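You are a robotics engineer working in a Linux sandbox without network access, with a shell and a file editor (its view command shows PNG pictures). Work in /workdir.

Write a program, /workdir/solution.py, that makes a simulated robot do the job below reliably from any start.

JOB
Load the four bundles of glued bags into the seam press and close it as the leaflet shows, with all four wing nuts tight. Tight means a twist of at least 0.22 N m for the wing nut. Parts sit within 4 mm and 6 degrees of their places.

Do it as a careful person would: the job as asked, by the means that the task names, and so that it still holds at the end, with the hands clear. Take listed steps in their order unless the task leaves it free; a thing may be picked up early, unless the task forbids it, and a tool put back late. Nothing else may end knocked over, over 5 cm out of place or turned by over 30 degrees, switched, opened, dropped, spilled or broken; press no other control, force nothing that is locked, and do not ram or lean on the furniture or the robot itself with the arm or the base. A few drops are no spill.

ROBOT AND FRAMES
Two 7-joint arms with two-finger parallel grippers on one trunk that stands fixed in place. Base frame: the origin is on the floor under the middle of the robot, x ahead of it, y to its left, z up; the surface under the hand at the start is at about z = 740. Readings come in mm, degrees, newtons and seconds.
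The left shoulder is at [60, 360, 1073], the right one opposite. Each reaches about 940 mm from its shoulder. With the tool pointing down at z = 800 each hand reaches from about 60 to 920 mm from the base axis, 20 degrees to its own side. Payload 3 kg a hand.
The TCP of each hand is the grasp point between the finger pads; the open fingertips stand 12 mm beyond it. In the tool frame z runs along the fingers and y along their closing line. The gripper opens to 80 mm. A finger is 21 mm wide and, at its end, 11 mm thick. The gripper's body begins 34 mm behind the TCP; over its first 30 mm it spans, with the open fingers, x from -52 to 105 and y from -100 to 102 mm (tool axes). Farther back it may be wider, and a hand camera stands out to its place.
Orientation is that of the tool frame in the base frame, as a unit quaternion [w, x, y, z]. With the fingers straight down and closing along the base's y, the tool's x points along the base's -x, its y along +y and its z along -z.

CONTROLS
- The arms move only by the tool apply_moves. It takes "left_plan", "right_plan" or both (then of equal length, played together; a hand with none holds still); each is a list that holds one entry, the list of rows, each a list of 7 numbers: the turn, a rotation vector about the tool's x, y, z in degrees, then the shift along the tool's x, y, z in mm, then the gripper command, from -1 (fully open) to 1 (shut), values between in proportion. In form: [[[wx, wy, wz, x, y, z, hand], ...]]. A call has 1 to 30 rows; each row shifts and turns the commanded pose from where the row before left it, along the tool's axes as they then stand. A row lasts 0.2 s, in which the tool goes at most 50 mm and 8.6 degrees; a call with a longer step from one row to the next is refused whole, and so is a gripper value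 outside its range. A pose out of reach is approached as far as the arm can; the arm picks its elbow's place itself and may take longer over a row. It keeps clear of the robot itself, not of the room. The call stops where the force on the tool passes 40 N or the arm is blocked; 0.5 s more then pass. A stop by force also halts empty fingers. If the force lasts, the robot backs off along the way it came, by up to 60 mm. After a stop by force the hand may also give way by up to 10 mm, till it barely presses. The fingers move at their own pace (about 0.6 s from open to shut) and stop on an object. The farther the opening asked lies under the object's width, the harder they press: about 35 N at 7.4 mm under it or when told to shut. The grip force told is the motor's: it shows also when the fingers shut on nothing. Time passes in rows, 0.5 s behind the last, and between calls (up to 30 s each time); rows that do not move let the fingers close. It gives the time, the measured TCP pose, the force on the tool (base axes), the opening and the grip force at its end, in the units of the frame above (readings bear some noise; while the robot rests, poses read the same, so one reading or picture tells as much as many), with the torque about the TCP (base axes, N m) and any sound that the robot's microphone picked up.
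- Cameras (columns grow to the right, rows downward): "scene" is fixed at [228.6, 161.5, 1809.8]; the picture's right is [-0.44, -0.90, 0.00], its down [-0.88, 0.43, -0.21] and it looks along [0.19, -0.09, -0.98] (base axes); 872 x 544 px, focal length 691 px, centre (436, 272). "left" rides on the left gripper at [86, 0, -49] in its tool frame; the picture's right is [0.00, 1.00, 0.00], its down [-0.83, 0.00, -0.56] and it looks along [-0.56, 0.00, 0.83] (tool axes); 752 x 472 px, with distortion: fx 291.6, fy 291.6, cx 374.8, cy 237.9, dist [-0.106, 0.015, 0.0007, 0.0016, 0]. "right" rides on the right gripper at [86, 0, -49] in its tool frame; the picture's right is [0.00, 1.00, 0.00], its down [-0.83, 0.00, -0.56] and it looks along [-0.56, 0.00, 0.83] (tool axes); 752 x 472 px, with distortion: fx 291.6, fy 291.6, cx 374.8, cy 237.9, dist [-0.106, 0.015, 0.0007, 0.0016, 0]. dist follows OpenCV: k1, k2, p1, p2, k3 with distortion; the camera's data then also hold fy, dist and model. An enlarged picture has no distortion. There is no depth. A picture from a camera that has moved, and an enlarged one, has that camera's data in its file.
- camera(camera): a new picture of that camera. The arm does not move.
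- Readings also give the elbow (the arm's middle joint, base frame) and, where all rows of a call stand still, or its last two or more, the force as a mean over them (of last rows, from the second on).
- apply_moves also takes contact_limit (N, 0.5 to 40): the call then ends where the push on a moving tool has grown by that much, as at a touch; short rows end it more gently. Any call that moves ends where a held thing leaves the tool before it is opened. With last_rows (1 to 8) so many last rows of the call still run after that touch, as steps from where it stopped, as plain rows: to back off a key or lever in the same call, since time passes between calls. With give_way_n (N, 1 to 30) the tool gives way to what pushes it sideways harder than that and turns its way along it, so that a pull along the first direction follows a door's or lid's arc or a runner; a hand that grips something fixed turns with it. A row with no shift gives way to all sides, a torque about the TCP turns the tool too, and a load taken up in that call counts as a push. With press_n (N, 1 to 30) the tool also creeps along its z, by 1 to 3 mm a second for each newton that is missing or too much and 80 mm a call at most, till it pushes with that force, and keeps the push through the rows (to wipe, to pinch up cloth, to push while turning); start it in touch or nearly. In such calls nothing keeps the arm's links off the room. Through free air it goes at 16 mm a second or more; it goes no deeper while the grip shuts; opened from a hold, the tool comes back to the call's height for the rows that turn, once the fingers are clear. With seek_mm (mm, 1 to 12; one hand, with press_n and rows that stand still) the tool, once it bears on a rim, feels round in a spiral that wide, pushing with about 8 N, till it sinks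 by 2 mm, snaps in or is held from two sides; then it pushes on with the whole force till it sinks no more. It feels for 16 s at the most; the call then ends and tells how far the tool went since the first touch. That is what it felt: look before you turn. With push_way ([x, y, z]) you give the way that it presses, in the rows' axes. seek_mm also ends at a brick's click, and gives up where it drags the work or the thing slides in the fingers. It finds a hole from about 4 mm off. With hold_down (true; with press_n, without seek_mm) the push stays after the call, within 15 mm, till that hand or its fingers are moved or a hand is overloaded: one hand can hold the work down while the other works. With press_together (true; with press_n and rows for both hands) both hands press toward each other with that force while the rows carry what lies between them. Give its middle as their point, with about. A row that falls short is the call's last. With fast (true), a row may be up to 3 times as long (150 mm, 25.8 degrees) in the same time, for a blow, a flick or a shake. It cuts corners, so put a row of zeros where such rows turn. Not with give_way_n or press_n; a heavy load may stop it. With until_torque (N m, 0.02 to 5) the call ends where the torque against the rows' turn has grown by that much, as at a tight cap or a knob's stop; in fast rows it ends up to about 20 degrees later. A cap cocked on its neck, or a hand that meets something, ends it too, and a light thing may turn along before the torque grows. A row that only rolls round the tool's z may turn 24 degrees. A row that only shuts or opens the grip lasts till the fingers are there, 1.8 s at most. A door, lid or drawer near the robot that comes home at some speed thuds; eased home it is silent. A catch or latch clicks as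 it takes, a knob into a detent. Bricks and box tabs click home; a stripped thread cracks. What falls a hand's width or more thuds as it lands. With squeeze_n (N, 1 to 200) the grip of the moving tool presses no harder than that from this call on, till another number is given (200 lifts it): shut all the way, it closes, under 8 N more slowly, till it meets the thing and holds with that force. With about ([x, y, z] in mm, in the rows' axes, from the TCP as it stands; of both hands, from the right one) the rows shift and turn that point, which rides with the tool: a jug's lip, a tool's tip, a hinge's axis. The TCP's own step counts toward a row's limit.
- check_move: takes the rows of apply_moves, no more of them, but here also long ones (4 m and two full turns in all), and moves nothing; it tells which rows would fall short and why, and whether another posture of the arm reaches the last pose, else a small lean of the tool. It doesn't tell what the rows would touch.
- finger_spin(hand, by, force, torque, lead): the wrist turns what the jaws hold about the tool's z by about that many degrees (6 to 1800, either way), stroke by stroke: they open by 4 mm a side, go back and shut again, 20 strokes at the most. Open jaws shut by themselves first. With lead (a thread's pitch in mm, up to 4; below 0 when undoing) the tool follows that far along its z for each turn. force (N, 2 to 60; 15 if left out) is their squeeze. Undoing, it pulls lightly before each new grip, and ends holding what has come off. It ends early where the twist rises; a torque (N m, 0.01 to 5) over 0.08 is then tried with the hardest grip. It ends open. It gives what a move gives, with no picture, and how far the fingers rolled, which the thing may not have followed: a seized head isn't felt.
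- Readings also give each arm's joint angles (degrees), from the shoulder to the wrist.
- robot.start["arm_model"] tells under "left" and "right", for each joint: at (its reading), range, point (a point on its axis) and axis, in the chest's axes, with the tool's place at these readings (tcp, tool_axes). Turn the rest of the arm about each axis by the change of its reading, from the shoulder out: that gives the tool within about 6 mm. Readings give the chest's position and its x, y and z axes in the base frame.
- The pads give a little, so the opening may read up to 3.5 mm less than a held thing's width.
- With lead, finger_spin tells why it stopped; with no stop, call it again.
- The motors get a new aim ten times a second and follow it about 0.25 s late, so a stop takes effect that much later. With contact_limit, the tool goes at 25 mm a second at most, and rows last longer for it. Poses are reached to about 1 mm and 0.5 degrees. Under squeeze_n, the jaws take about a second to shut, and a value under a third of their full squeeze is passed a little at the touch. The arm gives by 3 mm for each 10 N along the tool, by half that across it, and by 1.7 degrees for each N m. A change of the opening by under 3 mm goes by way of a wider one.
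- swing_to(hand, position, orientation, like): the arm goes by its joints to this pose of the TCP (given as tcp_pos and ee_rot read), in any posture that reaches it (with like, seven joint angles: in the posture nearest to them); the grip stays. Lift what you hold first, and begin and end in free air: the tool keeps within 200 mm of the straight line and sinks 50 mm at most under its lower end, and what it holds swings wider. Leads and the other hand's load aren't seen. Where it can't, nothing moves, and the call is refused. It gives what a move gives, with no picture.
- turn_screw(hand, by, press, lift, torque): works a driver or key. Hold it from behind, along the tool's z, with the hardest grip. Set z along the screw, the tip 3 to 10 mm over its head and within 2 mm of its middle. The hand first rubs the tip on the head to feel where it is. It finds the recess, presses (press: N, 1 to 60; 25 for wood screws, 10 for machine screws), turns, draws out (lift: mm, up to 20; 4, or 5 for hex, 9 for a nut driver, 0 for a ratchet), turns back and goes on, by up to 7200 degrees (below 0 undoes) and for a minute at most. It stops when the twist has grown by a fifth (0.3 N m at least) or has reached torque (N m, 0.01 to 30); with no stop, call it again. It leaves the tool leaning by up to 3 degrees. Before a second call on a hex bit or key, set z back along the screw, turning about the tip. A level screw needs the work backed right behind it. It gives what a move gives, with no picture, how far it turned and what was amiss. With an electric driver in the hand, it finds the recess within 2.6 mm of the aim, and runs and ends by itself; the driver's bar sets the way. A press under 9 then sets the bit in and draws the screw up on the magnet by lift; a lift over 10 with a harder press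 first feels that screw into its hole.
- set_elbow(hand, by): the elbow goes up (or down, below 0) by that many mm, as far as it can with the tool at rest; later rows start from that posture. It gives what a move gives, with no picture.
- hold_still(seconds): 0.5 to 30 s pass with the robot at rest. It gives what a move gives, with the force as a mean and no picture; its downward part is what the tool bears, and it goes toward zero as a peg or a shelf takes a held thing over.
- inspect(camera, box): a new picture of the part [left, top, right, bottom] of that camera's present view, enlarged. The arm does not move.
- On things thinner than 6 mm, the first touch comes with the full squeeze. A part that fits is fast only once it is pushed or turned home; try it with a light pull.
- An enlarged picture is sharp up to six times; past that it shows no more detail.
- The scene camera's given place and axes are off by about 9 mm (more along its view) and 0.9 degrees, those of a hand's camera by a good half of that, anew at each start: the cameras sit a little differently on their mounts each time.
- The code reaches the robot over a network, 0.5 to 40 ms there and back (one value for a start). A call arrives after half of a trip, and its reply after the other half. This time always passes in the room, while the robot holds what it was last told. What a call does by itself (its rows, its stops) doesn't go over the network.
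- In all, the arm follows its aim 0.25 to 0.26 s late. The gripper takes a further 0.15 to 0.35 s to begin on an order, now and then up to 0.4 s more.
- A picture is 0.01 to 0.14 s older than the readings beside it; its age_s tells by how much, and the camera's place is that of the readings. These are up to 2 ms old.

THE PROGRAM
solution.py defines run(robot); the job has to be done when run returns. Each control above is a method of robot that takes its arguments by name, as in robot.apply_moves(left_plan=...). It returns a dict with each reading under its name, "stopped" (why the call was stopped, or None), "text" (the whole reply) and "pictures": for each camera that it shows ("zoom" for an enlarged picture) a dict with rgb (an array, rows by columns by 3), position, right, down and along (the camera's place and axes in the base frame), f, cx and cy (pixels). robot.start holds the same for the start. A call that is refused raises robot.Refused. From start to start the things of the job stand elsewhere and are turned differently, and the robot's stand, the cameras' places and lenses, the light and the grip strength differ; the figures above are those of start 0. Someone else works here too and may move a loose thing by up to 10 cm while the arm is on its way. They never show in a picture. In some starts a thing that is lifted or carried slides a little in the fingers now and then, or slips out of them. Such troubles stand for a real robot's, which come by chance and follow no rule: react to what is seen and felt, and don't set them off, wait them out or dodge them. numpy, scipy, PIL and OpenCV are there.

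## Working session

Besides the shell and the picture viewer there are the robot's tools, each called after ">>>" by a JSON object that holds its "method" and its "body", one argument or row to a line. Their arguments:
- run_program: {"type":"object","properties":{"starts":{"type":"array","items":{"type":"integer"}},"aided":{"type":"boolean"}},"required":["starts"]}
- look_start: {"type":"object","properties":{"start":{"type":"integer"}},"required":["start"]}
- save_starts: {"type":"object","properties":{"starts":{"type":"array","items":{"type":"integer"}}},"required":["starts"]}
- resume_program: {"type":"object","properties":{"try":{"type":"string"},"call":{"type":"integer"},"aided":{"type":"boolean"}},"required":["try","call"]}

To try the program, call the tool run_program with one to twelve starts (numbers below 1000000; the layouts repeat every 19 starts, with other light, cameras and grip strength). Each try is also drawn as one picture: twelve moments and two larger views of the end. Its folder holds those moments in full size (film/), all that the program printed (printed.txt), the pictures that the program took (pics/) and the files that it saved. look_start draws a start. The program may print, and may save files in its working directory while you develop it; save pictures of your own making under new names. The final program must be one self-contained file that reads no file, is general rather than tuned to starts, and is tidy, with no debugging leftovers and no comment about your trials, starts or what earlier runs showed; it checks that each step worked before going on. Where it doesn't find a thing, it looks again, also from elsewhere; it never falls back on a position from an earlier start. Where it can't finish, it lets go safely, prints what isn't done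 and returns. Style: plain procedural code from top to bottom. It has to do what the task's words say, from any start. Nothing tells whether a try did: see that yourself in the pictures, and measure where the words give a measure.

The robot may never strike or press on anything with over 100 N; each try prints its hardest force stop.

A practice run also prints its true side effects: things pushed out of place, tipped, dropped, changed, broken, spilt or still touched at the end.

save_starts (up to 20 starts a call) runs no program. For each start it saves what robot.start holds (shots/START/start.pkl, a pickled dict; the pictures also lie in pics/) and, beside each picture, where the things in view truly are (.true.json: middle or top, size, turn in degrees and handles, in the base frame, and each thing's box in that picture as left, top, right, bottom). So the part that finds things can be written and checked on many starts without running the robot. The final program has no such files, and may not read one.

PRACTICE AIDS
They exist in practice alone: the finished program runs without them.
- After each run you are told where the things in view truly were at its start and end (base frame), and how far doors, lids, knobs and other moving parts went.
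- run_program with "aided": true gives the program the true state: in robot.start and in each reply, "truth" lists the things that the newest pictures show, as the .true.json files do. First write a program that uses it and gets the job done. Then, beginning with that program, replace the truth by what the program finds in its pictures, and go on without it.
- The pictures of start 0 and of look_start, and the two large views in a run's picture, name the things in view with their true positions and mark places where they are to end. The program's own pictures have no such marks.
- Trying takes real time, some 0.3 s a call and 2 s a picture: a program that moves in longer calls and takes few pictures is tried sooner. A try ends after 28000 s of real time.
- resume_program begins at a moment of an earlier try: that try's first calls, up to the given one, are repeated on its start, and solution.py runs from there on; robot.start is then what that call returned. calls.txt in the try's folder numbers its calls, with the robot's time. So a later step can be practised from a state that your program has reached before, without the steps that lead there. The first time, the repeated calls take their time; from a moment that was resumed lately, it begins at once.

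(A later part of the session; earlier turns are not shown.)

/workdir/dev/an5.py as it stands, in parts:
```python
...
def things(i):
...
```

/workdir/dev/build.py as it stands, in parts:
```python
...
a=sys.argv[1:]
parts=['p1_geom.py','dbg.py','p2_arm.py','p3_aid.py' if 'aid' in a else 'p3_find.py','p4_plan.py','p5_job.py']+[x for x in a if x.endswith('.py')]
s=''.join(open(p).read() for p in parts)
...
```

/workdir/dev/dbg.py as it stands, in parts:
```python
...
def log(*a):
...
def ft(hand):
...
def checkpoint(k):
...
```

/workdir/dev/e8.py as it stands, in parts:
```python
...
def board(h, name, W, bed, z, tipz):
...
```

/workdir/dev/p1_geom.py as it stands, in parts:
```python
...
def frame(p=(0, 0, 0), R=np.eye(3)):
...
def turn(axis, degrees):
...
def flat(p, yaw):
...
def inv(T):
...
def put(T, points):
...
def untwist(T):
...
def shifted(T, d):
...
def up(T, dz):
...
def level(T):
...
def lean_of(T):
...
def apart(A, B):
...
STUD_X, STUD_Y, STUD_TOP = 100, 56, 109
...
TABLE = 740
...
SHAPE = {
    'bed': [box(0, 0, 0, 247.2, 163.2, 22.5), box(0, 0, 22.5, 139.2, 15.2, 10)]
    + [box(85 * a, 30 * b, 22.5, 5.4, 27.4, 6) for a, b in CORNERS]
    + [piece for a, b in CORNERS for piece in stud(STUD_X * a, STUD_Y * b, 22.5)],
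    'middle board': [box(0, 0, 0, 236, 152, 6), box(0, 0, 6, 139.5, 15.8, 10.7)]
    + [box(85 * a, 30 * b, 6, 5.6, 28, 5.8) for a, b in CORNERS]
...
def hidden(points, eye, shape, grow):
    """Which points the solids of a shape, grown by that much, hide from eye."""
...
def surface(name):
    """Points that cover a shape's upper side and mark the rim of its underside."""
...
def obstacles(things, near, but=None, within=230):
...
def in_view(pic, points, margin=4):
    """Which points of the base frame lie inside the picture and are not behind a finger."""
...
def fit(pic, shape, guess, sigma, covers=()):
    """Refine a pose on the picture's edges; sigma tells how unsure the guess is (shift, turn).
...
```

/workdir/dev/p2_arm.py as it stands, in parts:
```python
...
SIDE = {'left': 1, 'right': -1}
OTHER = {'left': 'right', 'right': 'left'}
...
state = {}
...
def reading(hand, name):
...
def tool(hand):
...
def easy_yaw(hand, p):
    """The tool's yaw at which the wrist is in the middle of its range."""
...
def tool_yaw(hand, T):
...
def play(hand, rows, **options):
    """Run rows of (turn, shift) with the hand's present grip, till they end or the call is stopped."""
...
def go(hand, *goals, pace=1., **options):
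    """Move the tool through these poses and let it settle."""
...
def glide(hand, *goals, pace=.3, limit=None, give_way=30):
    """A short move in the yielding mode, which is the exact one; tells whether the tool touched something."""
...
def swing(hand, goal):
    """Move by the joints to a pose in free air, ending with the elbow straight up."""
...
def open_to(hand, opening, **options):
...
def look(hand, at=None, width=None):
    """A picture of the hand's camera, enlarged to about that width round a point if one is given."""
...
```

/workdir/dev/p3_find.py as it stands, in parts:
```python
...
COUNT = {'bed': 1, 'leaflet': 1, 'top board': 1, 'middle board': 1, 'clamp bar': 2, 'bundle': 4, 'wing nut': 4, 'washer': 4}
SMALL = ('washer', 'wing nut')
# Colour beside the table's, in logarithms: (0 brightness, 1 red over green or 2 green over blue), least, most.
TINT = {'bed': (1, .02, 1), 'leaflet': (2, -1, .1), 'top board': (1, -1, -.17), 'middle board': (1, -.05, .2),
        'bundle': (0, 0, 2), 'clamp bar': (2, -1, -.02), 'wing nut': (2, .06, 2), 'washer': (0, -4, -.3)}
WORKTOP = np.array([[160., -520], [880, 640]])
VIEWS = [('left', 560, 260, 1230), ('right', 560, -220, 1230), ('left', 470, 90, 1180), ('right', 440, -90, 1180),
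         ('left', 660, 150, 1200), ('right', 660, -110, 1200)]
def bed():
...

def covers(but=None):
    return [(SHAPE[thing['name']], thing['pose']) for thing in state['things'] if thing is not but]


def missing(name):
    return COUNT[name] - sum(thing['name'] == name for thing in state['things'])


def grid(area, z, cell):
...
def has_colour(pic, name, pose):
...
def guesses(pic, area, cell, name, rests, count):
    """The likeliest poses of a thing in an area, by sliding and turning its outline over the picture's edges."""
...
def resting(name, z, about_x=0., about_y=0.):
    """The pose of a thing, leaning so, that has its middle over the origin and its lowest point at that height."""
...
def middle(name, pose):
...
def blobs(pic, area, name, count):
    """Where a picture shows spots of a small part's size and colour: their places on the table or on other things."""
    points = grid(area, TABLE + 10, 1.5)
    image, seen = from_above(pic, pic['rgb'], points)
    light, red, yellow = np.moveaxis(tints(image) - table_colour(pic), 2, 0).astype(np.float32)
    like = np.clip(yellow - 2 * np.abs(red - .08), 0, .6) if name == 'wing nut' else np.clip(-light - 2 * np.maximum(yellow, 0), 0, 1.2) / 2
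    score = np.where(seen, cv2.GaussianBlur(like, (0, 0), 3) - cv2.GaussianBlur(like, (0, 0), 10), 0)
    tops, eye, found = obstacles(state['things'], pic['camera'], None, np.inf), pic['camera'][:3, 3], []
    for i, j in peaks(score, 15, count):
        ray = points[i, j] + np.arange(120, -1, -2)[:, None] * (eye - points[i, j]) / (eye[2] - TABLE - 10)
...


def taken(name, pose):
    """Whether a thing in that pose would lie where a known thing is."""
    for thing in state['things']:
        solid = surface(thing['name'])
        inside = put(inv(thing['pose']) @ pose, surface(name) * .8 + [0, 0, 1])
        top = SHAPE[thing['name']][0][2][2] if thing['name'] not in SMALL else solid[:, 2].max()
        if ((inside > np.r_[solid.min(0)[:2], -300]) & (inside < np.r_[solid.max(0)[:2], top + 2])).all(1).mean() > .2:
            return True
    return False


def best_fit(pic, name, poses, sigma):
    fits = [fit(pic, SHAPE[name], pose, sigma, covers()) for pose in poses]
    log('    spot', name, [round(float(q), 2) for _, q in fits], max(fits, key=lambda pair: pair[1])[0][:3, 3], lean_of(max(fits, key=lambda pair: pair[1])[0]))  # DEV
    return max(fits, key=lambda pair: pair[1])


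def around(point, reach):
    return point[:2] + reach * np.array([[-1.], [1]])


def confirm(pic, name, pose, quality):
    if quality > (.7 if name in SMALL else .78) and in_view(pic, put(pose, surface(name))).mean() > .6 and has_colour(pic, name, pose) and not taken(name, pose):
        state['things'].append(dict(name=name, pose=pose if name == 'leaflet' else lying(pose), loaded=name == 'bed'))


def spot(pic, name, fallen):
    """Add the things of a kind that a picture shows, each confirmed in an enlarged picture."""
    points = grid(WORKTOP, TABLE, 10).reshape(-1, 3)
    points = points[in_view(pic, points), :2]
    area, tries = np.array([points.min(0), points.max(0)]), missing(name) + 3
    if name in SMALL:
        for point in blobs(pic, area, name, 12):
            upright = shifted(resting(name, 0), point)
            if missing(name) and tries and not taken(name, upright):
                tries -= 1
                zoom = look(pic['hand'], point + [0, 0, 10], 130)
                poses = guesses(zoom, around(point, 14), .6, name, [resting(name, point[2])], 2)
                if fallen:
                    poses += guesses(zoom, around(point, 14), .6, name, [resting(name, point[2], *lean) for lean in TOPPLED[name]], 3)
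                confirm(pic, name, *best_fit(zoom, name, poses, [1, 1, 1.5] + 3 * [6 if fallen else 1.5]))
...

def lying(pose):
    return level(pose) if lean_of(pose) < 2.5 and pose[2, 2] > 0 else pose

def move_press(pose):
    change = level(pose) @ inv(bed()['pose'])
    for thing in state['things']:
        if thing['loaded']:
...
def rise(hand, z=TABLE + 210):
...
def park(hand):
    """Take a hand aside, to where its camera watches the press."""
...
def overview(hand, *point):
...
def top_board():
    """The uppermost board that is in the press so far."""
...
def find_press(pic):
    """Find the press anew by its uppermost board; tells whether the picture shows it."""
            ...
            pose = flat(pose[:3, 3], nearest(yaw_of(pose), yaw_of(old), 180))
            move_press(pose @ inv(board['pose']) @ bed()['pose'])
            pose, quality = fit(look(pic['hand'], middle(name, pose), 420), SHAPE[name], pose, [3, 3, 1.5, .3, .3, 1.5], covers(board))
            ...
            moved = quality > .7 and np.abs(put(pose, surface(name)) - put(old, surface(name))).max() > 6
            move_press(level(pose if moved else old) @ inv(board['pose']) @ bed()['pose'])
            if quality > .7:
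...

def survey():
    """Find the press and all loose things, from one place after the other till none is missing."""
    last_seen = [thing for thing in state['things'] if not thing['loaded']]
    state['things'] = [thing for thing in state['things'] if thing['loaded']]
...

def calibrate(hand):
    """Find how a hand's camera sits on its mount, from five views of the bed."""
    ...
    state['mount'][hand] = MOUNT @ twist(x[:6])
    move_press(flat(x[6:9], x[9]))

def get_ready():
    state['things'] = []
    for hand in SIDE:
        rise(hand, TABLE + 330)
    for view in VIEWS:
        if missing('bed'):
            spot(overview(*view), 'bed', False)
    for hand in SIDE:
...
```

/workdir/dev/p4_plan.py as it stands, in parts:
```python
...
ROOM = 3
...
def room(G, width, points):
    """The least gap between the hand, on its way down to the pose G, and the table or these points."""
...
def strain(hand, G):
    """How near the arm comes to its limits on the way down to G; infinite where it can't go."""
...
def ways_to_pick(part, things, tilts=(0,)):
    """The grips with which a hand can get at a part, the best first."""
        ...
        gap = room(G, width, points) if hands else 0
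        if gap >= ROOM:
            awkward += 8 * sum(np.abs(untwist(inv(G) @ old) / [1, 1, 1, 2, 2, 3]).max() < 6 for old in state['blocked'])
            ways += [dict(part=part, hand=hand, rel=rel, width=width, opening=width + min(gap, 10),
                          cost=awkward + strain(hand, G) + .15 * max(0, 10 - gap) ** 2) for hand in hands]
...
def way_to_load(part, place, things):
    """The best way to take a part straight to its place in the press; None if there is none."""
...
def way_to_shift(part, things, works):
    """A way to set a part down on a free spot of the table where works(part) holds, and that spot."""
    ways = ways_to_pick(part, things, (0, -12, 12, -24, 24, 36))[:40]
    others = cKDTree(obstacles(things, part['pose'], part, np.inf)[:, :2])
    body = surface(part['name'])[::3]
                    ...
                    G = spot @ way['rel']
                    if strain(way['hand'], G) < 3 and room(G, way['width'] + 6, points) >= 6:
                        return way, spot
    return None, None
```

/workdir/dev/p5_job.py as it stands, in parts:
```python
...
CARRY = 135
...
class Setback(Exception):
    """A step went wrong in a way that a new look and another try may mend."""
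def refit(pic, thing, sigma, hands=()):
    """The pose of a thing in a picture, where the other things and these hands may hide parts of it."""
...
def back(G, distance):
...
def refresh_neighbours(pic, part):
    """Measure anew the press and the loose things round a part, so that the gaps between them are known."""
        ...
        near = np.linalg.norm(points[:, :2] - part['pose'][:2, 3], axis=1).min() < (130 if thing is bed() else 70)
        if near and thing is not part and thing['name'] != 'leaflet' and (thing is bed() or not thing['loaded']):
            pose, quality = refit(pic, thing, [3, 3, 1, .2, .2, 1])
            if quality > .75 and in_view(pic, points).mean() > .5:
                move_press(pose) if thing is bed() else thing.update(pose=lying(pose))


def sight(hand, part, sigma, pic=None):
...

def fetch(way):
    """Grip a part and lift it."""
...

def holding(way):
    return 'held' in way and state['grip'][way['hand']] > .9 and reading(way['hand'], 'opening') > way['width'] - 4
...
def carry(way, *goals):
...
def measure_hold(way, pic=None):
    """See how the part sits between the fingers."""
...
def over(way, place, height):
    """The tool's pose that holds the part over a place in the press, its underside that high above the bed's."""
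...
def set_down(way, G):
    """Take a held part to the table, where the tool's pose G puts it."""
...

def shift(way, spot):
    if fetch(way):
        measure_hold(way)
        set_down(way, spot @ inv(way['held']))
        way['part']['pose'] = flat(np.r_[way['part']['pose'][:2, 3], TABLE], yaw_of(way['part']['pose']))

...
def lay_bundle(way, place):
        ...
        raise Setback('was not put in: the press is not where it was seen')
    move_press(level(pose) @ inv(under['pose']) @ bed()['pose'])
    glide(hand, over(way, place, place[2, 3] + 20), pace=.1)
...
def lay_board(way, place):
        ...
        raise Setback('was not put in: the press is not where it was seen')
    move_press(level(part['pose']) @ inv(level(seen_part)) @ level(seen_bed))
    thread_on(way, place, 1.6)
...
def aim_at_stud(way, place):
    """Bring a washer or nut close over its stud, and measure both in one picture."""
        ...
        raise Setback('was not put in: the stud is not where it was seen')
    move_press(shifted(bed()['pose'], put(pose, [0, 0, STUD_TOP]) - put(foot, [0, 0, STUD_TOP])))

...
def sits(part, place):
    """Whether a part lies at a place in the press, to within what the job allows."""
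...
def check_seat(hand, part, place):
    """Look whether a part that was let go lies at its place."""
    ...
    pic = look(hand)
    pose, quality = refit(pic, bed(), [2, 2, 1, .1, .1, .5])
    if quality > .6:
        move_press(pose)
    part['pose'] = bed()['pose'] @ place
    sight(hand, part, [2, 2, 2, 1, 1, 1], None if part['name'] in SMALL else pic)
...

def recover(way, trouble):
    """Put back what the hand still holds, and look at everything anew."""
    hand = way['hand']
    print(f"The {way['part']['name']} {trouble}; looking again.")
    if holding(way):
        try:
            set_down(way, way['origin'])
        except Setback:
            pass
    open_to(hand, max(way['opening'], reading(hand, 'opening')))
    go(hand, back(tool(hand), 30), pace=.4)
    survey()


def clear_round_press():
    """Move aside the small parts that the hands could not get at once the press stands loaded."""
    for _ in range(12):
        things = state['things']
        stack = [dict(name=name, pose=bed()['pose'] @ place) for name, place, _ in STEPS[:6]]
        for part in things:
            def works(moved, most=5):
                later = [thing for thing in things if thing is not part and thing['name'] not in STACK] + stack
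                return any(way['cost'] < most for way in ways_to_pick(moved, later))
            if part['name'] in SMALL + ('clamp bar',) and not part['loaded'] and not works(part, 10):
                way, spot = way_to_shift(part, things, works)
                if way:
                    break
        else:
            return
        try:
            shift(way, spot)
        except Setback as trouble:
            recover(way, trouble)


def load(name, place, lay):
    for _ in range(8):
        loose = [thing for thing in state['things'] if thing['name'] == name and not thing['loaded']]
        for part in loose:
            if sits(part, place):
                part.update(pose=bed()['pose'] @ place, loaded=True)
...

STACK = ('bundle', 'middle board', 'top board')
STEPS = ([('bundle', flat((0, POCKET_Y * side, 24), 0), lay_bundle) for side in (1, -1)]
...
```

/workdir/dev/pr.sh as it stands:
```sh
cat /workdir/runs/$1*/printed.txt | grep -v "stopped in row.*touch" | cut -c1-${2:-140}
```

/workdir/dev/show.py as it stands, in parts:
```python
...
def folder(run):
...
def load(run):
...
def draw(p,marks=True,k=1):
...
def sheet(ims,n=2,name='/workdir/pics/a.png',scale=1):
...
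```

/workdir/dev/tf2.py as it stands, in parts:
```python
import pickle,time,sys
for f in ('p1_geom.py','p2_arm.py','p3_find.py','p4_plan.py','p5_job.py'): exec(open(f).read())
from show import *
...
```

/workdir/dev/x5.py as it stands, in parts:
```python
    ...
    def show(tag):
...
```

```bash
cd /workdir/dev; export OMP_NUM_THREADS=1; ./pr.sh 025 | head -8; cat ../runs/025*/calls.txt | tail -8 | cut -c1-200; python show.py 25
```

```text
[102 115s] pressed [477.7  28.4] -1.6 53.63 1.79 [-0.8   1.1   4.7  -0.01  0.01  0.  ] 40.9
[103 118s] turned [476.6  27.8] -3.1 -89.9 1.42 [-4.8   2.9   3.1  -0.34  0.01  0.04] 40.9
[104 119s] opened [476.6  27.7] -2.9 -90.0 1.34 [ 0.2  -0.5   0.1   0.02  0.01  0.  ] 51.7
[105 122s] back [476.6  27.8] -3.0 90.11 1.27 [-0.2  -0.1   0.4   0.   -0.01  0.01] 51.7
[106 124s] shut [476.6  27.9] -3.0 90.1 1.27 [ 1.2   0.4  -0.5  -0.01 -0.01 -0.01] 40.6
[107 127s] turned [477.4  27.6] -3.3 -89.93 1.39 [-0.1   1.6   3.6   0.02 -0.03 -0.05] 40.6
[108 128s] opened [476.3  28. ] -4.7 -90.01 1.39 [ 0.   -0.2  -0.4  -0.01  0.    0.  ] 51.5
[109 132s] back [476.3  28.1] -4.3 90.1 1.62 [-0.1  -0.1   0.4   0.01 -0.02 -0.04] 51.5
118 151.6 s apply_moves
119 154.7 s apply_moves
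120 156.2 s apply_moves
121 159.3 s apply_moves
122 161.1 s apply_moves
123 164.2 s apply_moves
124 218.1 s finger_spin
125 218.1 s camera
[125]
```

View /workdir/pics/a.png

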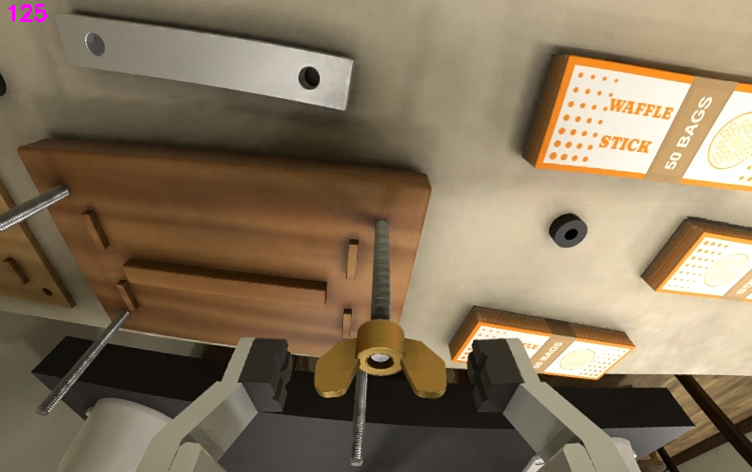

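```bash
cd /workdir/dev; export OMP_NUM_THREADS=1; ls ../runs/025*; cat > t1.py <<'EOF'
import pickle
for f in ('p1_geom.py','p2_arm.py'): exec(open(f).read())
from show import *
P=load(25); S=pickle.load(open(folder(25)+'/state.pkl','rb'))
pic=P[-1]; way=S['way']
B=S['things'][0]['pose']
b,q=fit(pic,SHAPE['bed'],B,[3,3,1,.3,.3,1]); print(untwist(inv(B)@b),q)
N=pic['tool']@way['held']
for dz in (0,-3,-6):
    n,q=fit(pic,SHAPE['wing nut'],up(N,dz),[1,1,3,1,1,3]); print(dz,untwist(inv(N)@n).round(2),q, (inv(b)@n)[:3,3], n[2,3]-740)
sheet([draw(pic,k=2)],1)
EOF
python t1.py; tail -5 ../runs/025*/printed.txt; ls ../runs/025*/film | head -20
```

```text
calls.txt
film
film.png
pics
pics.pkl
printed.txt
solution.py
state.pkl
[-1.10095954  2.16301969  1.31442072 -0.16409622 -0.06452866 -0.9509879 ] 0.8226086956521739
0 [ 0.27 -0.62  1.71  0.37 -0.2  -1.32] 0.8387096774193549 [-99.51748585 -57.55562622 100.54786771] 101.27413497065209
-3 [ 0.31 -0.72  1.65  0.38 -0.26 -0.99] 0.8309859154929577 [-99.56213833 -57.46045685 100.48059319] 101.20653775390451
-6 [ 1.33 -0.4  -0.85  0.22  0.34  0.55] 0.34134615384615385 [-100.44071695  -57.82017741   97.93971981] 98.66569292399038
chest axes: [[1.0, 0.0, 0.0], [0.0, 1.0, 0.0], [0.0, 0.0, 1.0]]
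fingers rolled: 720.0
strokes: 6
[124 218s] spun [475.4  27.6] -8.6 -90.49 1.42 [-0.1   0.2   0.7  -0.01 -0.02 -0.01] 61.6
real 126.51653170585632
00_0s.png
01_13s.png
02_30s.png
03_46s.png
04_59s.png
05_80s.png
06_90s.png
07_107s.png
08_119s.png
09_136s.png
10_164s.png
11_218s.png
```

```bash
cd /workdir/dev; export OMP_NUM_THREADS=1; python show.py 23 161 163 288 >/dev/null; cat > t2.py <<'EOF'
import pickle,numpy as np
from show import *
S=pickle.load(open(folder(23)+'/state.pkl','rb'))
for t in S['things']: print(t['name'],t['pose'][:3,3].round(),t['loaded'])
EOF
python t2.py
```

```text
bed [382.  -9. 739.] True
bundle [345.  -9. 763.] True
bundle [420.  -9. 763.] True
top board [657. 361. 739.] False
middle board [382.  -9. 781.] True
clamp bar [568. -10. 739.] False
wing nut [ 616. -164.  740.] False
wing nut [ 521. -121.  740.] False
wing nut [ 565. -156.  740.] False
wing nut [635.  73. 740.] False
washer [642. -29. 739.] False
washer [636.  12. 739.] False
washer [ 335. -203.  740.] False
washer [571. 165. 739.] False
clamp bar [521.  88. 738.] False
bundle [349.  -2. 769.] False
leaflet [725. -39. 741.] False
bundle [421.   6. 782.] False
```

View /workdir/pics/a.png

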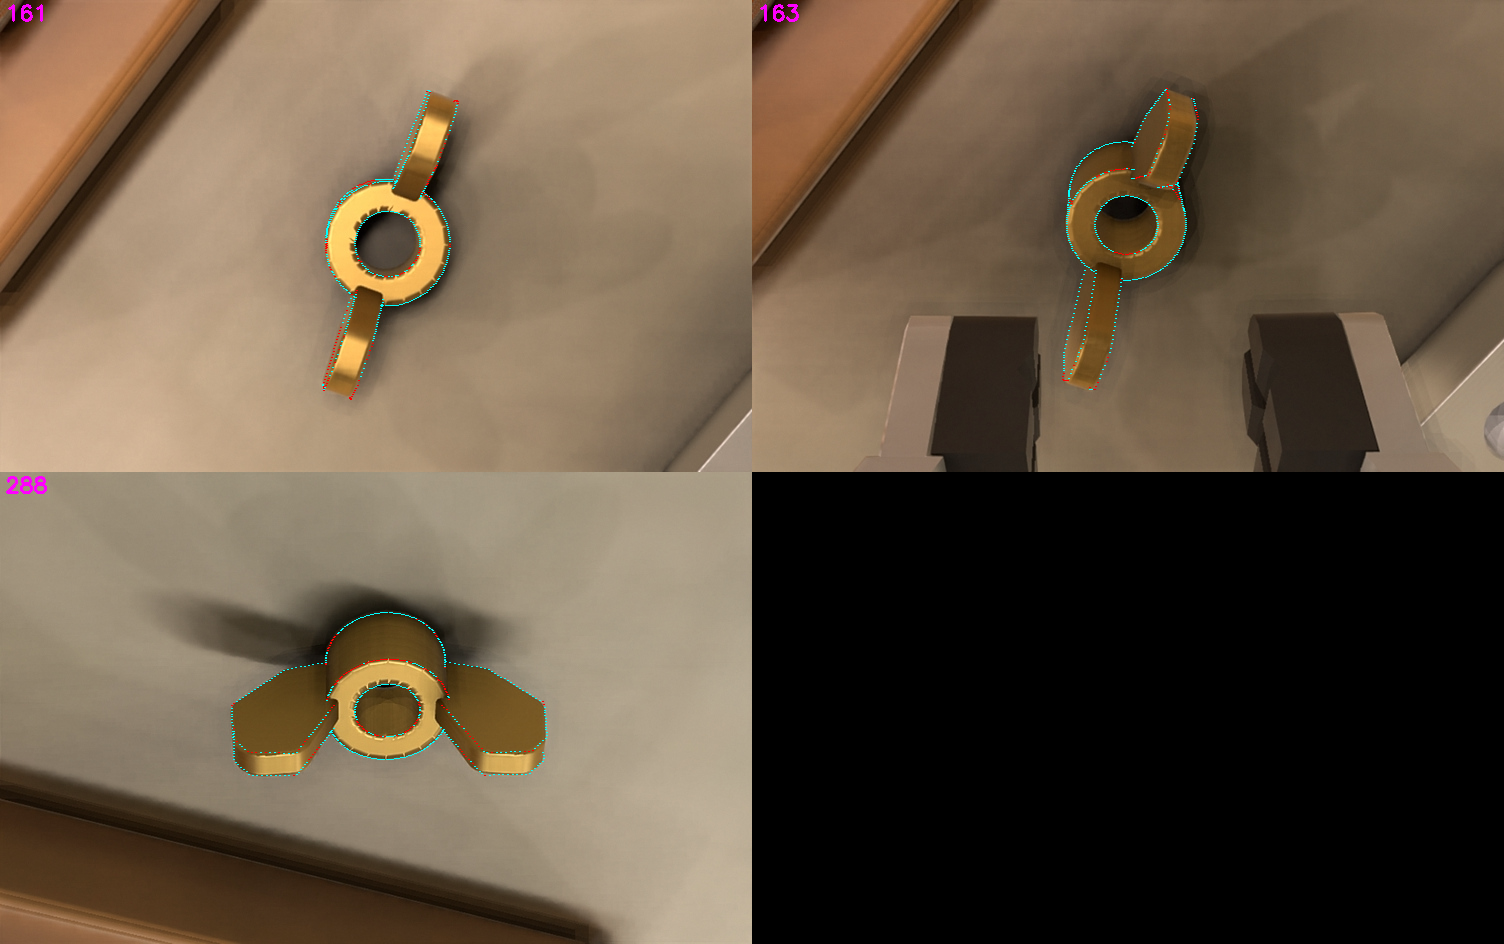

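```bash
cd /workdir/dev; export OMP_NUM_THREADS=1; mkdir -p old; cp p[1-5]*.py old/
python - <<'EOF'
s=open('p3_find.py').read()
s=s.replace('''def covers(but=None):
    return [(SHAPE[thing['name']], thing['pose']) for thing in state['things'] if thing is not but]


def missing(name):
    return COUNT[name] - sum(thing['name'] == name for thing in state['things'])
''','''def known():
    return [thing for thing in state['things'] if not thing['lost']]


def covers(but=None):
    return [(SHAPE[thing['name']], thing['pose']) for thing in known() if thing is not but]


def missing(name):
    return COUNT[name] - sum(thing['name'] == name for thing in known())


def on_table(pose):
    return abs(pose[2, 3] - TABLE) < 4.5 and lean_of(pose) < 2.5 and pose[2, 2] > 0


def shown(pic, name, pose, but=None):
    """The share of a thing in that pose that a picture can show."""
    points = put(pose, surface(name))
    seen = in_view(pic, points)
    for shape, other in covers(but):
        seen &= ~hidden(put(inv(other), points), put(inv(other), pic['camera'][:3, 3]), shape, -2)
    return seen.mean()
''')
s=s.replace("obstacles(state['things'], pic['camera'], None, np.inf)","obstacles(known(), pic['camera'], None, np.inf)")
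a=s.index('def taken(');b=s.index('def lying(')
s=s[:a]+'''def taken(name, pose):
    """Whether a thing in that pose would lie where a known thing is."""
    for thing in known():
        solid = surface(thing['name'])
        inside = put(inv(thing['pose']) @ pose, surface(name) * [.8, .8, .6] + [0, 0, 1])
        top = SHAPE[thing['name']][0][2][2] if thing['name'] not in SMALL else solid[:, 2].max()
        if ((inside > np.r_[solid.min(0)[:2], -300]) & (inside < np.r_[solid.max(0)[:2], top + 1])).all(1).mean() > .2:
            return True
    return False


def best_fit(pic, name, poses, sigma):
    fits = [fit(pic, SHAPE[name], pose, sigma, covers()) for pose in poses]
    log('    spot', name, [round(float(q), 2) for _, q in fits], max(fits, key=lambda pair: pair[1])[0][:3, 3], lean_of(max(fits, key=lambda pair: pair[1])[0]))  # DEV
    return max(fits, key=lambda pair: pair[1])


def around(point, reach):
    return point[:2] + reach * np.array([[-1.], [1]])


def enlarged(pic, name, pose):
    return look(pic['hand'], middle(name, pose), 130 if name in SMALL else 3 * np.ptp(surface(name)[:, :2]))


def believable(pic, name, pose, quality):
    return (quality > (.68 if name in SMALL else .78) and shown(pic, name, pose) > .6
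            and has_colour(pic, name, pose) and not taken(name, pose))


def note(name, pose):
    """Enter a thing that was found, in the place of the nearest lost one of its kind."""
    lost = [thing for thing in state['things'] if thing['name'] == name and thing['lost']]
    if not lost:
        lost = [dict(name=name, pose=pose, loaded=name == 'bed')]
        state['things'] += lost
    min(lost, key=lambda thing: apart(thing['pose'], pose)).update(pose=pose if name == 'leaflet' else lying(pose), lost=False)


def spot_small(pic, area, name):
    """Likely poses of washers or nuts in a picture, each fitted in an enlarged one."""
    tries = missing(name) + 3
    for point in blobs(pic, area, name, 12):
        upright = shifted(resting(name, 0), point)
        if tries and not taken(name, upright):
            tries -= 1
            zoom = enlarged(pic, name, upright)
            pose, quality = best_fit(zoom, name, guesses(zoom, around(point, 14), .6, name, [resting(name, point[2])], 2), [1, 1, 1.5, 1.5, 1.5, 1.5])
            if quality < .75 and state['started']:
                rests = [resting(name, point[2], *lean) for lean in TOPPLED[name]]
                pose, quality = best_fit(zoom, name, [pose] + guesses(zoom, around(point, 14), .6, name, rests, 5), [1, 1, 1.5, 6, 6, 6])
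            yield pose, quality


def spot_large(pic, area, name, fallen):
    """Likely poses of a larger thing that lies flat on the table or, if it has fallen, on other things."""
    tries = missing(name) + 2
    heights = TABLE + np.arange(0, 115 if fallen else 1, 14)
    rests = [frame((0, 0, z), turn('y', -60 * (name == 'leaflet'))) for z in heights]
    for pose in guesses(pic, area, 2.5, name, rests, 12 * len(rests)):
        if tries and not taken(name, pose) and has_colour(pic, name, pose):
            tries -= 1
            zoom = enlarged(pic, name, pose)
            pose, quality = best_fit(zoom, name, [pose], [3, 3, 4, 1, 1, 2])
            if fallen and quality < .85:
                rests = [resting(name, z, *lean) for z in heights for lean in TILTED]
                pose, quality = best_fit(zoom, name, [pose] + guesses(zoom, around(middle(name, pose), 40), 2.5, name, rests, 6), [3, 3, 6, 5, 4, 2])
            yield pose, quality


def spot(pic, name, doubtful, near=None):
    """Note the missing things of a kind that a picture shows; those not flat on the table go to the doubtful."""
    points = grid(WORKTOP if near is None else around(near, 150), TABLE, 10).reshape(-1, 3)
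    points = points[in_view(pic, points), :2]
    if len(points) < 200 or not missing(name):
        return
    area = np.array([points.min(0), points.max(0)])
    for pose, quality in spot_small(pic, area, name) if name in SMALL else spot_large(pic, area, name, near is not None):
        if believable(pic, name, pose, quality):
            note(name, pose) if on_table(pose) or name == 'leaflet' else doubtful.append((name, pose))
        if not missing(name):
            break


'''+s[b:]
s=s.replace('''SMALL = ('washer', 'wing nut')
''','''SMALL = ('washer', 'wing nut')
WIDE = ('leaflet', 'top board', 'middle board')
# How a part may lie after a fall: its turns about x and y.
TOPPLED = {'washer': [(90, 0), (25, 0)], 'wing nut': [(90, 18), (90, 0), (90, -18), (120, 0), (30, 0), (0, 30)]}
TILTED = list(product((-30, -15, 0, 15, 30), (-24, -12, 0, 12, 24)))
''')
a=s.index('def survey(');b=s.index('def calibrate(')
s=s[:a]+'''def check_places(pics):
    """Measure the loose things anew; one that these pictures should show and don't is lost."""
    for thing in state['things']:
        name = thing['name']
        pic = max(pics[-1:] if name in WIDE else pics, key=lambda pic: round(shown(pic, name, thing['pose'], thing), 1))
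        if not thing['loaded'] and name != 'leaflet' and shown(pic, name, thing['pose'], thing) > .75:
            thing['lost'] = True
            pose, quality = fit(pic, SHAPE[name], thing['pose'], [1.5, 1.5, 1, .3, .3, 1], covers())
            if quality < .8:
                pose, quality = best_fit(enlarged(pic, name, thing['pose']), name, [thing['pose']], [2, 2, 1.5, 1, 1, 2])
            if believable(pic, name, pose, quality) and on_table(pose) == on_table(thing['pose']):
                thing.update(pose=lying(pose), lost=False)


def survey():
    """Find the press and all loose things, from one place after the other till none is missing."""
    press_found, doubtful = False, []
    for k, (hand, x, y, z) in enumerate(VIEWS):
        wide = overview(hand, x, y, z)
        press_found = press_found or find_press(wide)
        pics = [look(hand, [near, y + 25 * SIDE[hand], TABLE], 760) for near in (x - 180, x + 100)] + [wide]
        check_places(pics)
        for name, pose in doubtful:
            if missing(name) and shown(wide, name, pose) > .6:
                pose, quality = best_fit(enlarged(wide, name, pose), name, [pose], [3, 3, 3, 3, 3, 3])
                if believable(wide, name, pose, quality):
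                    note(name, pose)
        for name in COUNT:
            for pic in pics[-1:] if name in WIDE else pics[:-1]:
                spot(pic, name, doubtful)
        for thing in state['things']:
            if thing['lost'] and thing['name'] not in SMALL:
                spot(look(hand, thing['pose'][:3, 3], 650), thing['name'], doubtful, thing['pose'][:3, 3])
        log('  survey', hand, {name: missing(name) for name in COUNT if missing(name)}, len(doubtful))  # DEV
        if k and press_found and not any(map(missing, COUNT)):
            break


'''+s[b:]
s=s.replace("spot(overview(*view), 'bed', False)","spot(overview(*view), 'bed', [])")
s=s.replace('''    survey()
    state['table']''','''    survey()
    state['started'] = True
    state['table']''')
s=s.replace("    state['things'] = []\n    for hand in SIDE:\n        rise","    state.update(things=[], started=False)\n    for hand in SIDE:\n        rise")
open('p3_find.py','w').write(s+'\n')
EOF
grep -n "on_table\|TILTED" p3_find.py
```

```text
10:TILTED = list(product((-30, -15, 0, 15, 30), (-24, -12, 0, 12, 24)))
35:def on_table(pose):
218:                rests = [resting(name, z, *lean) for z in heights for lean in TILTED]
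232:            note(name, pose) if on_table(pose) or name == 'leaflet' else doubtful.append((name, pose))
303:            if believable(pic, name, pose, quality) and on_table(pose) == on_table(thing['pose']):
```

```bash
cd /workdir/dev; export OMP_NUM_THREADS=1
python - <<'EOF'
s=open('p4_plan.py').read()
s=s.replace('''        if gap >= ROOM:
            awkward += 8 * sum(np.abs(untwist(inv(G) @ old) / [1, 1, 1, 2, 2, 3]).max() < 6 for old in state['blocked'])
''','''        if gap >= ROOM:
            awkward += 8 * sum(np.abs(untwist(inv(G) @ old) / [1.5, 1.5, .5, 2, 2, 6]).max() < 7 for old in state['blocked'])
''')
s=s.replace('''                    if strain(way['hand'], G) < 3 and room(G, way['width'] + 6, points) >= 6:
                        return way, spot
    return None, None''','''                    if strain(way['hand'], G) < 3 and room(G, way['width'] + 6, points) >= 6:
                        return dict(way, spot=spot)
''')
s=s.replace('''    """A way to set a part down on a free spot of the table where works(part) holds, and that spot."""
    ways = ways_to_pick(part, things, (0, -12, 12, -24, 24, 36))[:40]
''','''    """A way to set a part down on a free spot of the table where works(part) holds; None if there is none."""
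    ways = ways_to_pick(part, things, (0, -12, 12, -24, 24, 36))
    ways = [way for way in ways if way['cost'] < ways[0]['cost'] + 5][:40]
''')
open('p4_plan.py','w').write(s)

s=open('p5_job.py').read()
a=s.index('def fetch(');b=s.index('def holding(')
s=s[:a]+'''def reach(way):
    """Bring the open fingers round a part, guided by the hand's camera."""
    hand, part, rel = way['hand'], way['part'], way['rel']
    log('FETCH', part['name'], hand, part['pose'][:3, 3], 'rel', rel[:3, 3], tool_yaw(hand, part['pose'] @ rel), lean_of(rel), 'open', way['opening'], 'cost', way['cost'])  # DEV
    park(OTHER[hand])
    rise(hand)
    swing(hand, up(back(part['pose'] @ rel, 120), 80))
    state['grip'][hand] = 1 - way['opening'] / 40
    go(hand, back(part['pose'] @ rel, 120))
    pic = look(hand)
    refresh_neighbours(pic, part)
    sight(hand, part, [4, 4, 1.5, .3, .3, 3], None if part['name'] in SMALL else pic)
    gap = room(part['pose'] @ rel, way['width'], obstacles(state['things'], part['pose'], part))
    log('  gap', gap)  # DEV
    if gap < ROOM - 1:
        state['blocked'].append(part['pose'] @ rel)
        return False
    state['grip'][hand] = 1 - (way['width'] + np.clip(gap, ROOM, 10)) / 40
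    blocked = glide(hand, back(part['pose'] @ rel, 26), pace=.12, limit=8)
    if not blocked:
        sight(hand, part, [1, 1, .7, .1, .1, 1])
        G = part['pose'] @ rel
        blocked = glide(hand, back(G, 21), G, pace=.08, limit=6) and (inv(tool(hand)) @ G)[2, 3] > 2.5
    if blocked:
        log('  blocked', untwist(inv(tool(hand)) @ part['pose'] @ rel), ft(hand))  # DEV
        state['blocked'].append(part['pose'] @ rel)
        raise Setback('could not be reached: the hand touched something')
    return True


def grip(way):
    opening = open_to(way['hand'], 0)
    log('  opening', opening, ft(way['hand']))  # DEV
    if not way['width'] - 4 < opening < way['width'] + 2:
        raise Setback('was not gripped')


def fetch(way):
    """Grip a part and lift it; tells whether there was room for the hand."""
    hand, part = way['hand'], way['part']
    if not reach(way):
        return False
    grip(way)
    way.update(held=inv(way['rel']), origin=tool(hand))
    carry(way, back(tool(hand), 25), up(back(tool(hand), 25), max(TABLE + CARRY - part['pose'][2, 3] - 22, 40)))
    return True


'''+s[b:]
s=s.replace('''        if near and thing is not part and thing['name'] != 'leaflet' and (thing is bed() or not thing['loaded']):
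            pose, quality = refit(pic, thing, [3, 3, 1, .2, .2, 1])
            if quality > .75 and in_view(pic, points).mean() > .5:
                move_press(pose) if thing is bed() else thing.update(pose=lying(pose))
''','''        if near and thing is not part and thing['name'] != 'leaflet' and (thing is top_board() or not thing['loaded']):
            pose, quality = refit(pic, thing, [3, 3, 1, .2, .2, 1])
            if quality > .75 and in_view(pic, points).mean() > .5:
                move_press(thing, pose) if thing['loaded'] else thing.update(pose=lying(pose))
''')
s=s.replace('''    for thing in state['things']:
        points = put(thing['pose'], surface(thing['name']))
        near = np.linalg.norm(points[:, :2] - part['pose'][:2, 3], axis=1).min() < (130 if thing is bed() else 70)''','''    for thing in known():
        points = put(thing['pose'], surface(thing['name']))
        near = np.linalg.norm(points[:, :2] - part['pose'][:2, 3], axis=1).min() < (130 if thing['loaded'] else 70)''')
s=s.replace('''def shift(way, spot):
    if fetch(way):
        measure_hold(way)
        set_down(way, spot @ inv(way['held']))
''','''def shift(way):
    if fetch(way):
        measure_hold(way)
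        set_down(way, way['spot'] @ inv(way['held']))
''')
s=s.replace("move_press(level(pose) @ inv(under['pose']) @ bed()['pose'])","move_press(under, pose)")
s=s.replace("move_press(level(part['pose']) @ inv(level(seen_part)) @ level(seen_bed))","move_press(bed(), level(part['pose']) @ inv(level(seen_part)) @ level(seen_bed))")
s=s.replace("    move_press(pose)\n    glide(hand, over(way, place, STUD_TOP + 8)","    move_press(bed(), pose)\n    glide(hand, over(way, place, STUD_TOP + 8)")
s=s.replace("move_press(shifted(bed()['pose'],","move_press(bed(), shifted(bed()['pose'],")
s=s.replace('''    pose, quality = refit(pic, bed(), [2, 2, 1, .1, .1, .5])
    if quality > .6:
        move_press(pose)
''','''    pose, quality = refit(pic, top_board(), [2, 2, 1, .1, .1, .5])
    if quality > .6:
        move_press(top_board(), pose)
''')
a=s.index('def recover(')
s=s[:a]+'''def recover(way, trouble):
    """Put back what the hand still holds, and look at everything anew."""
    hand, part = way['hand'], way['part']
    print(f"The {part['name']} {trouble}; looking again.")
    if holding(way):
        try:
            set_down(way, way['origin'])
        except Setback:
            pass
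    open_to(hand, max(way['opening'], reading(hand, 'opening')))
    go(hand, back(tool(hand), 30), pace=.4)
    part['lost'] = not part['loaded']
    survey()


def attempt(action, way, *arguments):
    try:
        return action(way, *arguments)
    except Setback as trouble:
        recover(way, trouble)
        return False


def easy_to_take(part, moved, most=5):
    """Whether a part, moved so, can be picked with ease when its turn comes."""
    things = [thing for thing in state['things'] if thing is not part]
    if part['name'] not in STACK:
        things = [thing for thing in things if thing['name'] not in STACK]
        things += [dict(name=name, pose=bed()['pose'] @ place) for name, place, _ in STEPS if name in STACK]
    return any(way['cost'] < most for way in ways_to_pick(moved, things))


def move_aside(parts):
    """Take the first of these parts that a hand can get at to a better spot; tells whether there was one."""
    for part in parts:
        way = way_to_shift(part, state['things'], lambda moved: easy_to_take(part, moved))
        if way:
            attempt(shift, way)
            return True
    return False


def clear_round_press():
    """Move aside the small parts that the hands could not get at once the press stands loaded."""
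    for _ in range(12):
        if not move_aside(part for part in loose_parts() if part['name'] not in STACK and not easy_to_take(part, part, 10)):
            break


def loose_parts():
    return [thing for thing in known() if not thing['loaded'] and thing['name'] != 'leaflet']


def put_in(way, place, lay):
    if not fetch(way):
        return False
    lay(way, place)
    check_seat(way['hand'], way['part'], place @ way['spin'])
    return True


def load(name, place, lay):
    """Put a part of that kind at a place in the press; a part that has fallen onto something is taken first."""
    for _ in range(12):
        parts = [part for part in loose_parts() if part['name'] == name]
        for part in parts:
            if name != 'wing nut' and sits(part, place):
                part.update(pose=bed()['pose'] @ place, loaded=True)
                return True
        astray = [part for part in loose_parts() if not on_table(part['pose'])]
        ways = [way_to_load(part, bed()['pose'] @ place, state['things']) for part in astray or parts if part['name'] == name]
        way = min(filter(None, ways), key=lambda way: way['cost'], default=None)
        if way and way['cost'] < 20:
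            if attempt(put_in, way, place, lay):
                return True
        elif not move_aside(astray or parts):
            survey()
    return False


def lay_nut(way, place):
    raise KeyboardInterrupt


'''+s[s.index("STACK = ("):]
open('p5_job.py','w').write(s)

s=open('p3_find.py').read()
s=s.replace('''def move_press(pose):
    change = level(pose) @ inv(bed()['pose'])
''','''def move_press(board, pose):
    """Move the press, with all that is in it, so that one of its boards has that pose."""
    change = level(pose) @ inv(board['pose'])
''')
s=s.replace("move_press(pose @ inv(board['pose']) @ bed()['pose'])","move_press(board, pose)")
s=s.replace("move_press(level(pose if moved else old) @ inv(board['pose']) @ bed()['pose'])","move_press(board, pose if moved else old)")
s=s.replace("move_press(flat(x[6:9], x[9]))","move_press(bed(), flat(x[6:9], x[9]))")
open('p3_find.py','w').write(s)
EOF
grep -n "move_press" p*.py
cat > x2.py <<'EOF'

def wrist(hand): return tool_yaw(hand, tool(hand)) - easy_yaw(hand, tool(hand)[:3, 3])
def roll(hand, a, step=23, dz=0, **o):
    n = int(np.ceil(abs(a) / step))
    return play(hand, [[0, 0, a / n, 0, 0, dz / n]] * n + [np.zeros(6)] * 2, **o)['stopped']
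def lay_nut(way, place):
    hand = way['hand']
    G = over(way, place, STUD_TOP)
    way['spin'] = way['spin'] @ flat((0, 0, 0), easy_yaw(hand, G[:3, 3]) + 130 - tool_yaw(hand, G))
    aim_at_stud(way, place)
    glide(hand, over(way, place, STUD_TOP + 4), pace=.15)
    z0 = tool(hand)[2, 3] - 4
    t = glide(hand, up(tool(hand), -12), pace=.03, limit=3)
    log('touch', t, tool(hand)[2, 3] - z0, ft(hand), reading(hand, 'joint angles'))
    state['way'], state['z0'] = way, z0
    checkpoint(99)
    raise KeyboardInterrupt
STEPS = [(n, p, lay_nut if n == 'wing nut' else l) for n, p, l in STEPS]
_main = main
def main():
    try: _main()
    except KeyboardInterrupt: pass
EOF
python build.py x2.py
```

```text
p3_find.py:241:def move_press(board, pose):
p3_find.py:284:            move_press(board, pose)
p3_find.py:288:            move_press(board, pose if moved else old)
p3_find.py:351:    move_press(bed(), flat(x[6:9], x[9]))
p5_job.py:40:                move_press(thing, pose) if thing['loaded'] else thing.update(pose=lying(pose))
p5_job.py:189:    move_press(under, pose)
p5_job.py:221:    move_press(bed(), level(part['pose']) @ inv(level(seen_part)) @ level(seen_bed))
p5_job.py:237:    move_press(bed(), pose)
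p5_job.py:256:    move_press(bed(), shifted(bed()['pose'], put(pose, [0, 0, STUD_TOP]) - put(foot, [0, 0, STUD_TOP])))
p5_job.py:278:        move_press(top_board(), pose)
```

>>> {"method": "run_program", "body": {
  "starts": [11]
}}

```text
start 11: the program crashed; ended at 1047 s after 742 calls; force stops 0; side effects: none; picture: runs/026_start11/film.png
truly, at the start (base frame, mm): press bed middle [421.0, 129.0, 794.0], turned -90.0 degrees; glued sleeve bundle middle [355.0, -132.0, 749.0], turned -98.0 degrees; glued sleeve bundle middle [462.0, -266.0, 749.0], turned 88.0 degrees; thin middle board middle [412.0, 434.0, 748.0], turned -92.0 degrees; glued sleeve bundle middle [548.0, -128.0, 749.0], turned -87.0 degrees; glued sleeve bundle middle [636.0, -232.0, 749.0], turned 92.0 degrees; green top board middle [596.0, 434.0, 756.0], turned -89.0 degrees; clamp bar middle [551.0, 127.0, 746.0], turned -6.0 degrees; clamp bar middle [622.0, 103.0, 746.0], turned -15.0 degrees; thick washer middle [599.0, 271.0, 744.0], turned 42.0 degrees; thick washer middle [538.0, 276.0, 744.0], turned 129.0 degrees; thick washer middle [712.0, -27.0, 744.0], turned -101.0 degrees; thick washer middle [473.0, -98.0, 744.0], turned -170.0 degrees; wing nut middle [707.0, 244.0, 751.0], turned -160.0 degrees; wing nut middle [653.0, 250.0, 751.0], turned 86.0 degrees; wing nut middle [698.0, 86.0, 751.0], turned 46.0 degrees
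truly, at the end (base frame, mm): press bed middle [421.0, 129.0, 794.0], turned -90.0 degrees; thin middle board middle [422.0, 129.0, 790.0], turned -90.0 degrees; green top board middle [422.0, 129.0, 825.0], turned -90.0 degrees; clamp bar middle [422.0, 29.0, 831.0], turned -90.0 degrees; clamp bar middle [420.0, 230.0, 823.0], turned 90.0 degrees; thick washer middle [599.0, 271.0, 744.0], turned 42.0 degrees; thick washer middle [538.0, 276.0, 744.0], turned 129.0 degrees; thick washer middle [712.0, -27.0, 744.0], turned -101.0 degrees; thick washer middle [478.0, -101.0, 744.0], turned -161.0 degrees; wing nut middle [707.0, 244.0, 751.0], turned -160.0 degrees; wing nut middle [653.0, 250.0, 751.0], turned 86.0 degrees; wing nut middle [698.0, 86.0, 751.0], turned 46.0 degrees; wing nut middle [629.0, -86.0, 751.0], turned -121.0 degrees
_umath_linalg.det(a, signature=signature)
real 927.7799746990204
Traceback (most recent call last):
  File "solution.py", line 1280, in attempt
    return action(way, *arguments)
  File "solution.py", line 1319, in put_in
    lay(way, place)
    ~~~^^^^^^^^^^^^
  File "solution.py", line 1238, in lay_washer
    thread_on(way, place, 1.)
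    ~~~~~~~~~^^^^^^^^^^^^^^^^
  File "solution.py", line 1185, in thread_on
    raise Setback('does not go onto the studs')
<run_path>.Setback: does not go onto the studs

During handling of the above exception, another exception occurred:

Traceback (most recent call last):
  File "solution.py", line 1374, in run
    main()
    ~~~~^^
  File "solution.py", line 1397, in main
    try: _main()
         ~~~~~^^
  File "solution.py", line 1365, in main
    if not load(name, place, lay):
           ~~~~^^^^^^^^^^^^^^^^^^
  File "solution.py", line 1336, in load
    if attempt(put_in, way, place, lay):
       ~~~~~~~^^^^^^^^^^^^^^^^^^^^^^^^^
  File "solution.py", line 1282, in attempt
    recover(way, trouble)
    ~~~~~~~^^^^^^^^^^^^^^
  File "solution.py", line 1275, in recover
    survey()
    ~~~~~~^^
  File "solution.py", line 820, in survey
    wide = overview(hand, x, y, z)
  File "solution.py", line 773, in overview
    park(OTHER[hand])
    ~~~~^^^^^^^^^^^^^
  File "solution.py", line 768, in park
    swing(hand, tool_at(p, np.degrees(np.arctan2(y, x))))
    ~~~~~^^^^^^^^^^^^^^^^^^^^^^^^^^^^^^^^^^^^^^^^^^^^^^^^
  File "solution.py", line 469, in swing
    orientation=np.roll(Rotation.from_matrix(goal[:3, :3]).as_quat(), 1).tolist())
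                        ~~~~~~~~~~~~~~~~~~~~^^^^^^^^^^^^^^
  File "scipy/spatial/transform/_rotation.pyx", line 1159, in scipy.spatial.transform._rotation.Rotation.from_matrix
numpy.linalg.LinAlgError: SVD did not converge
```

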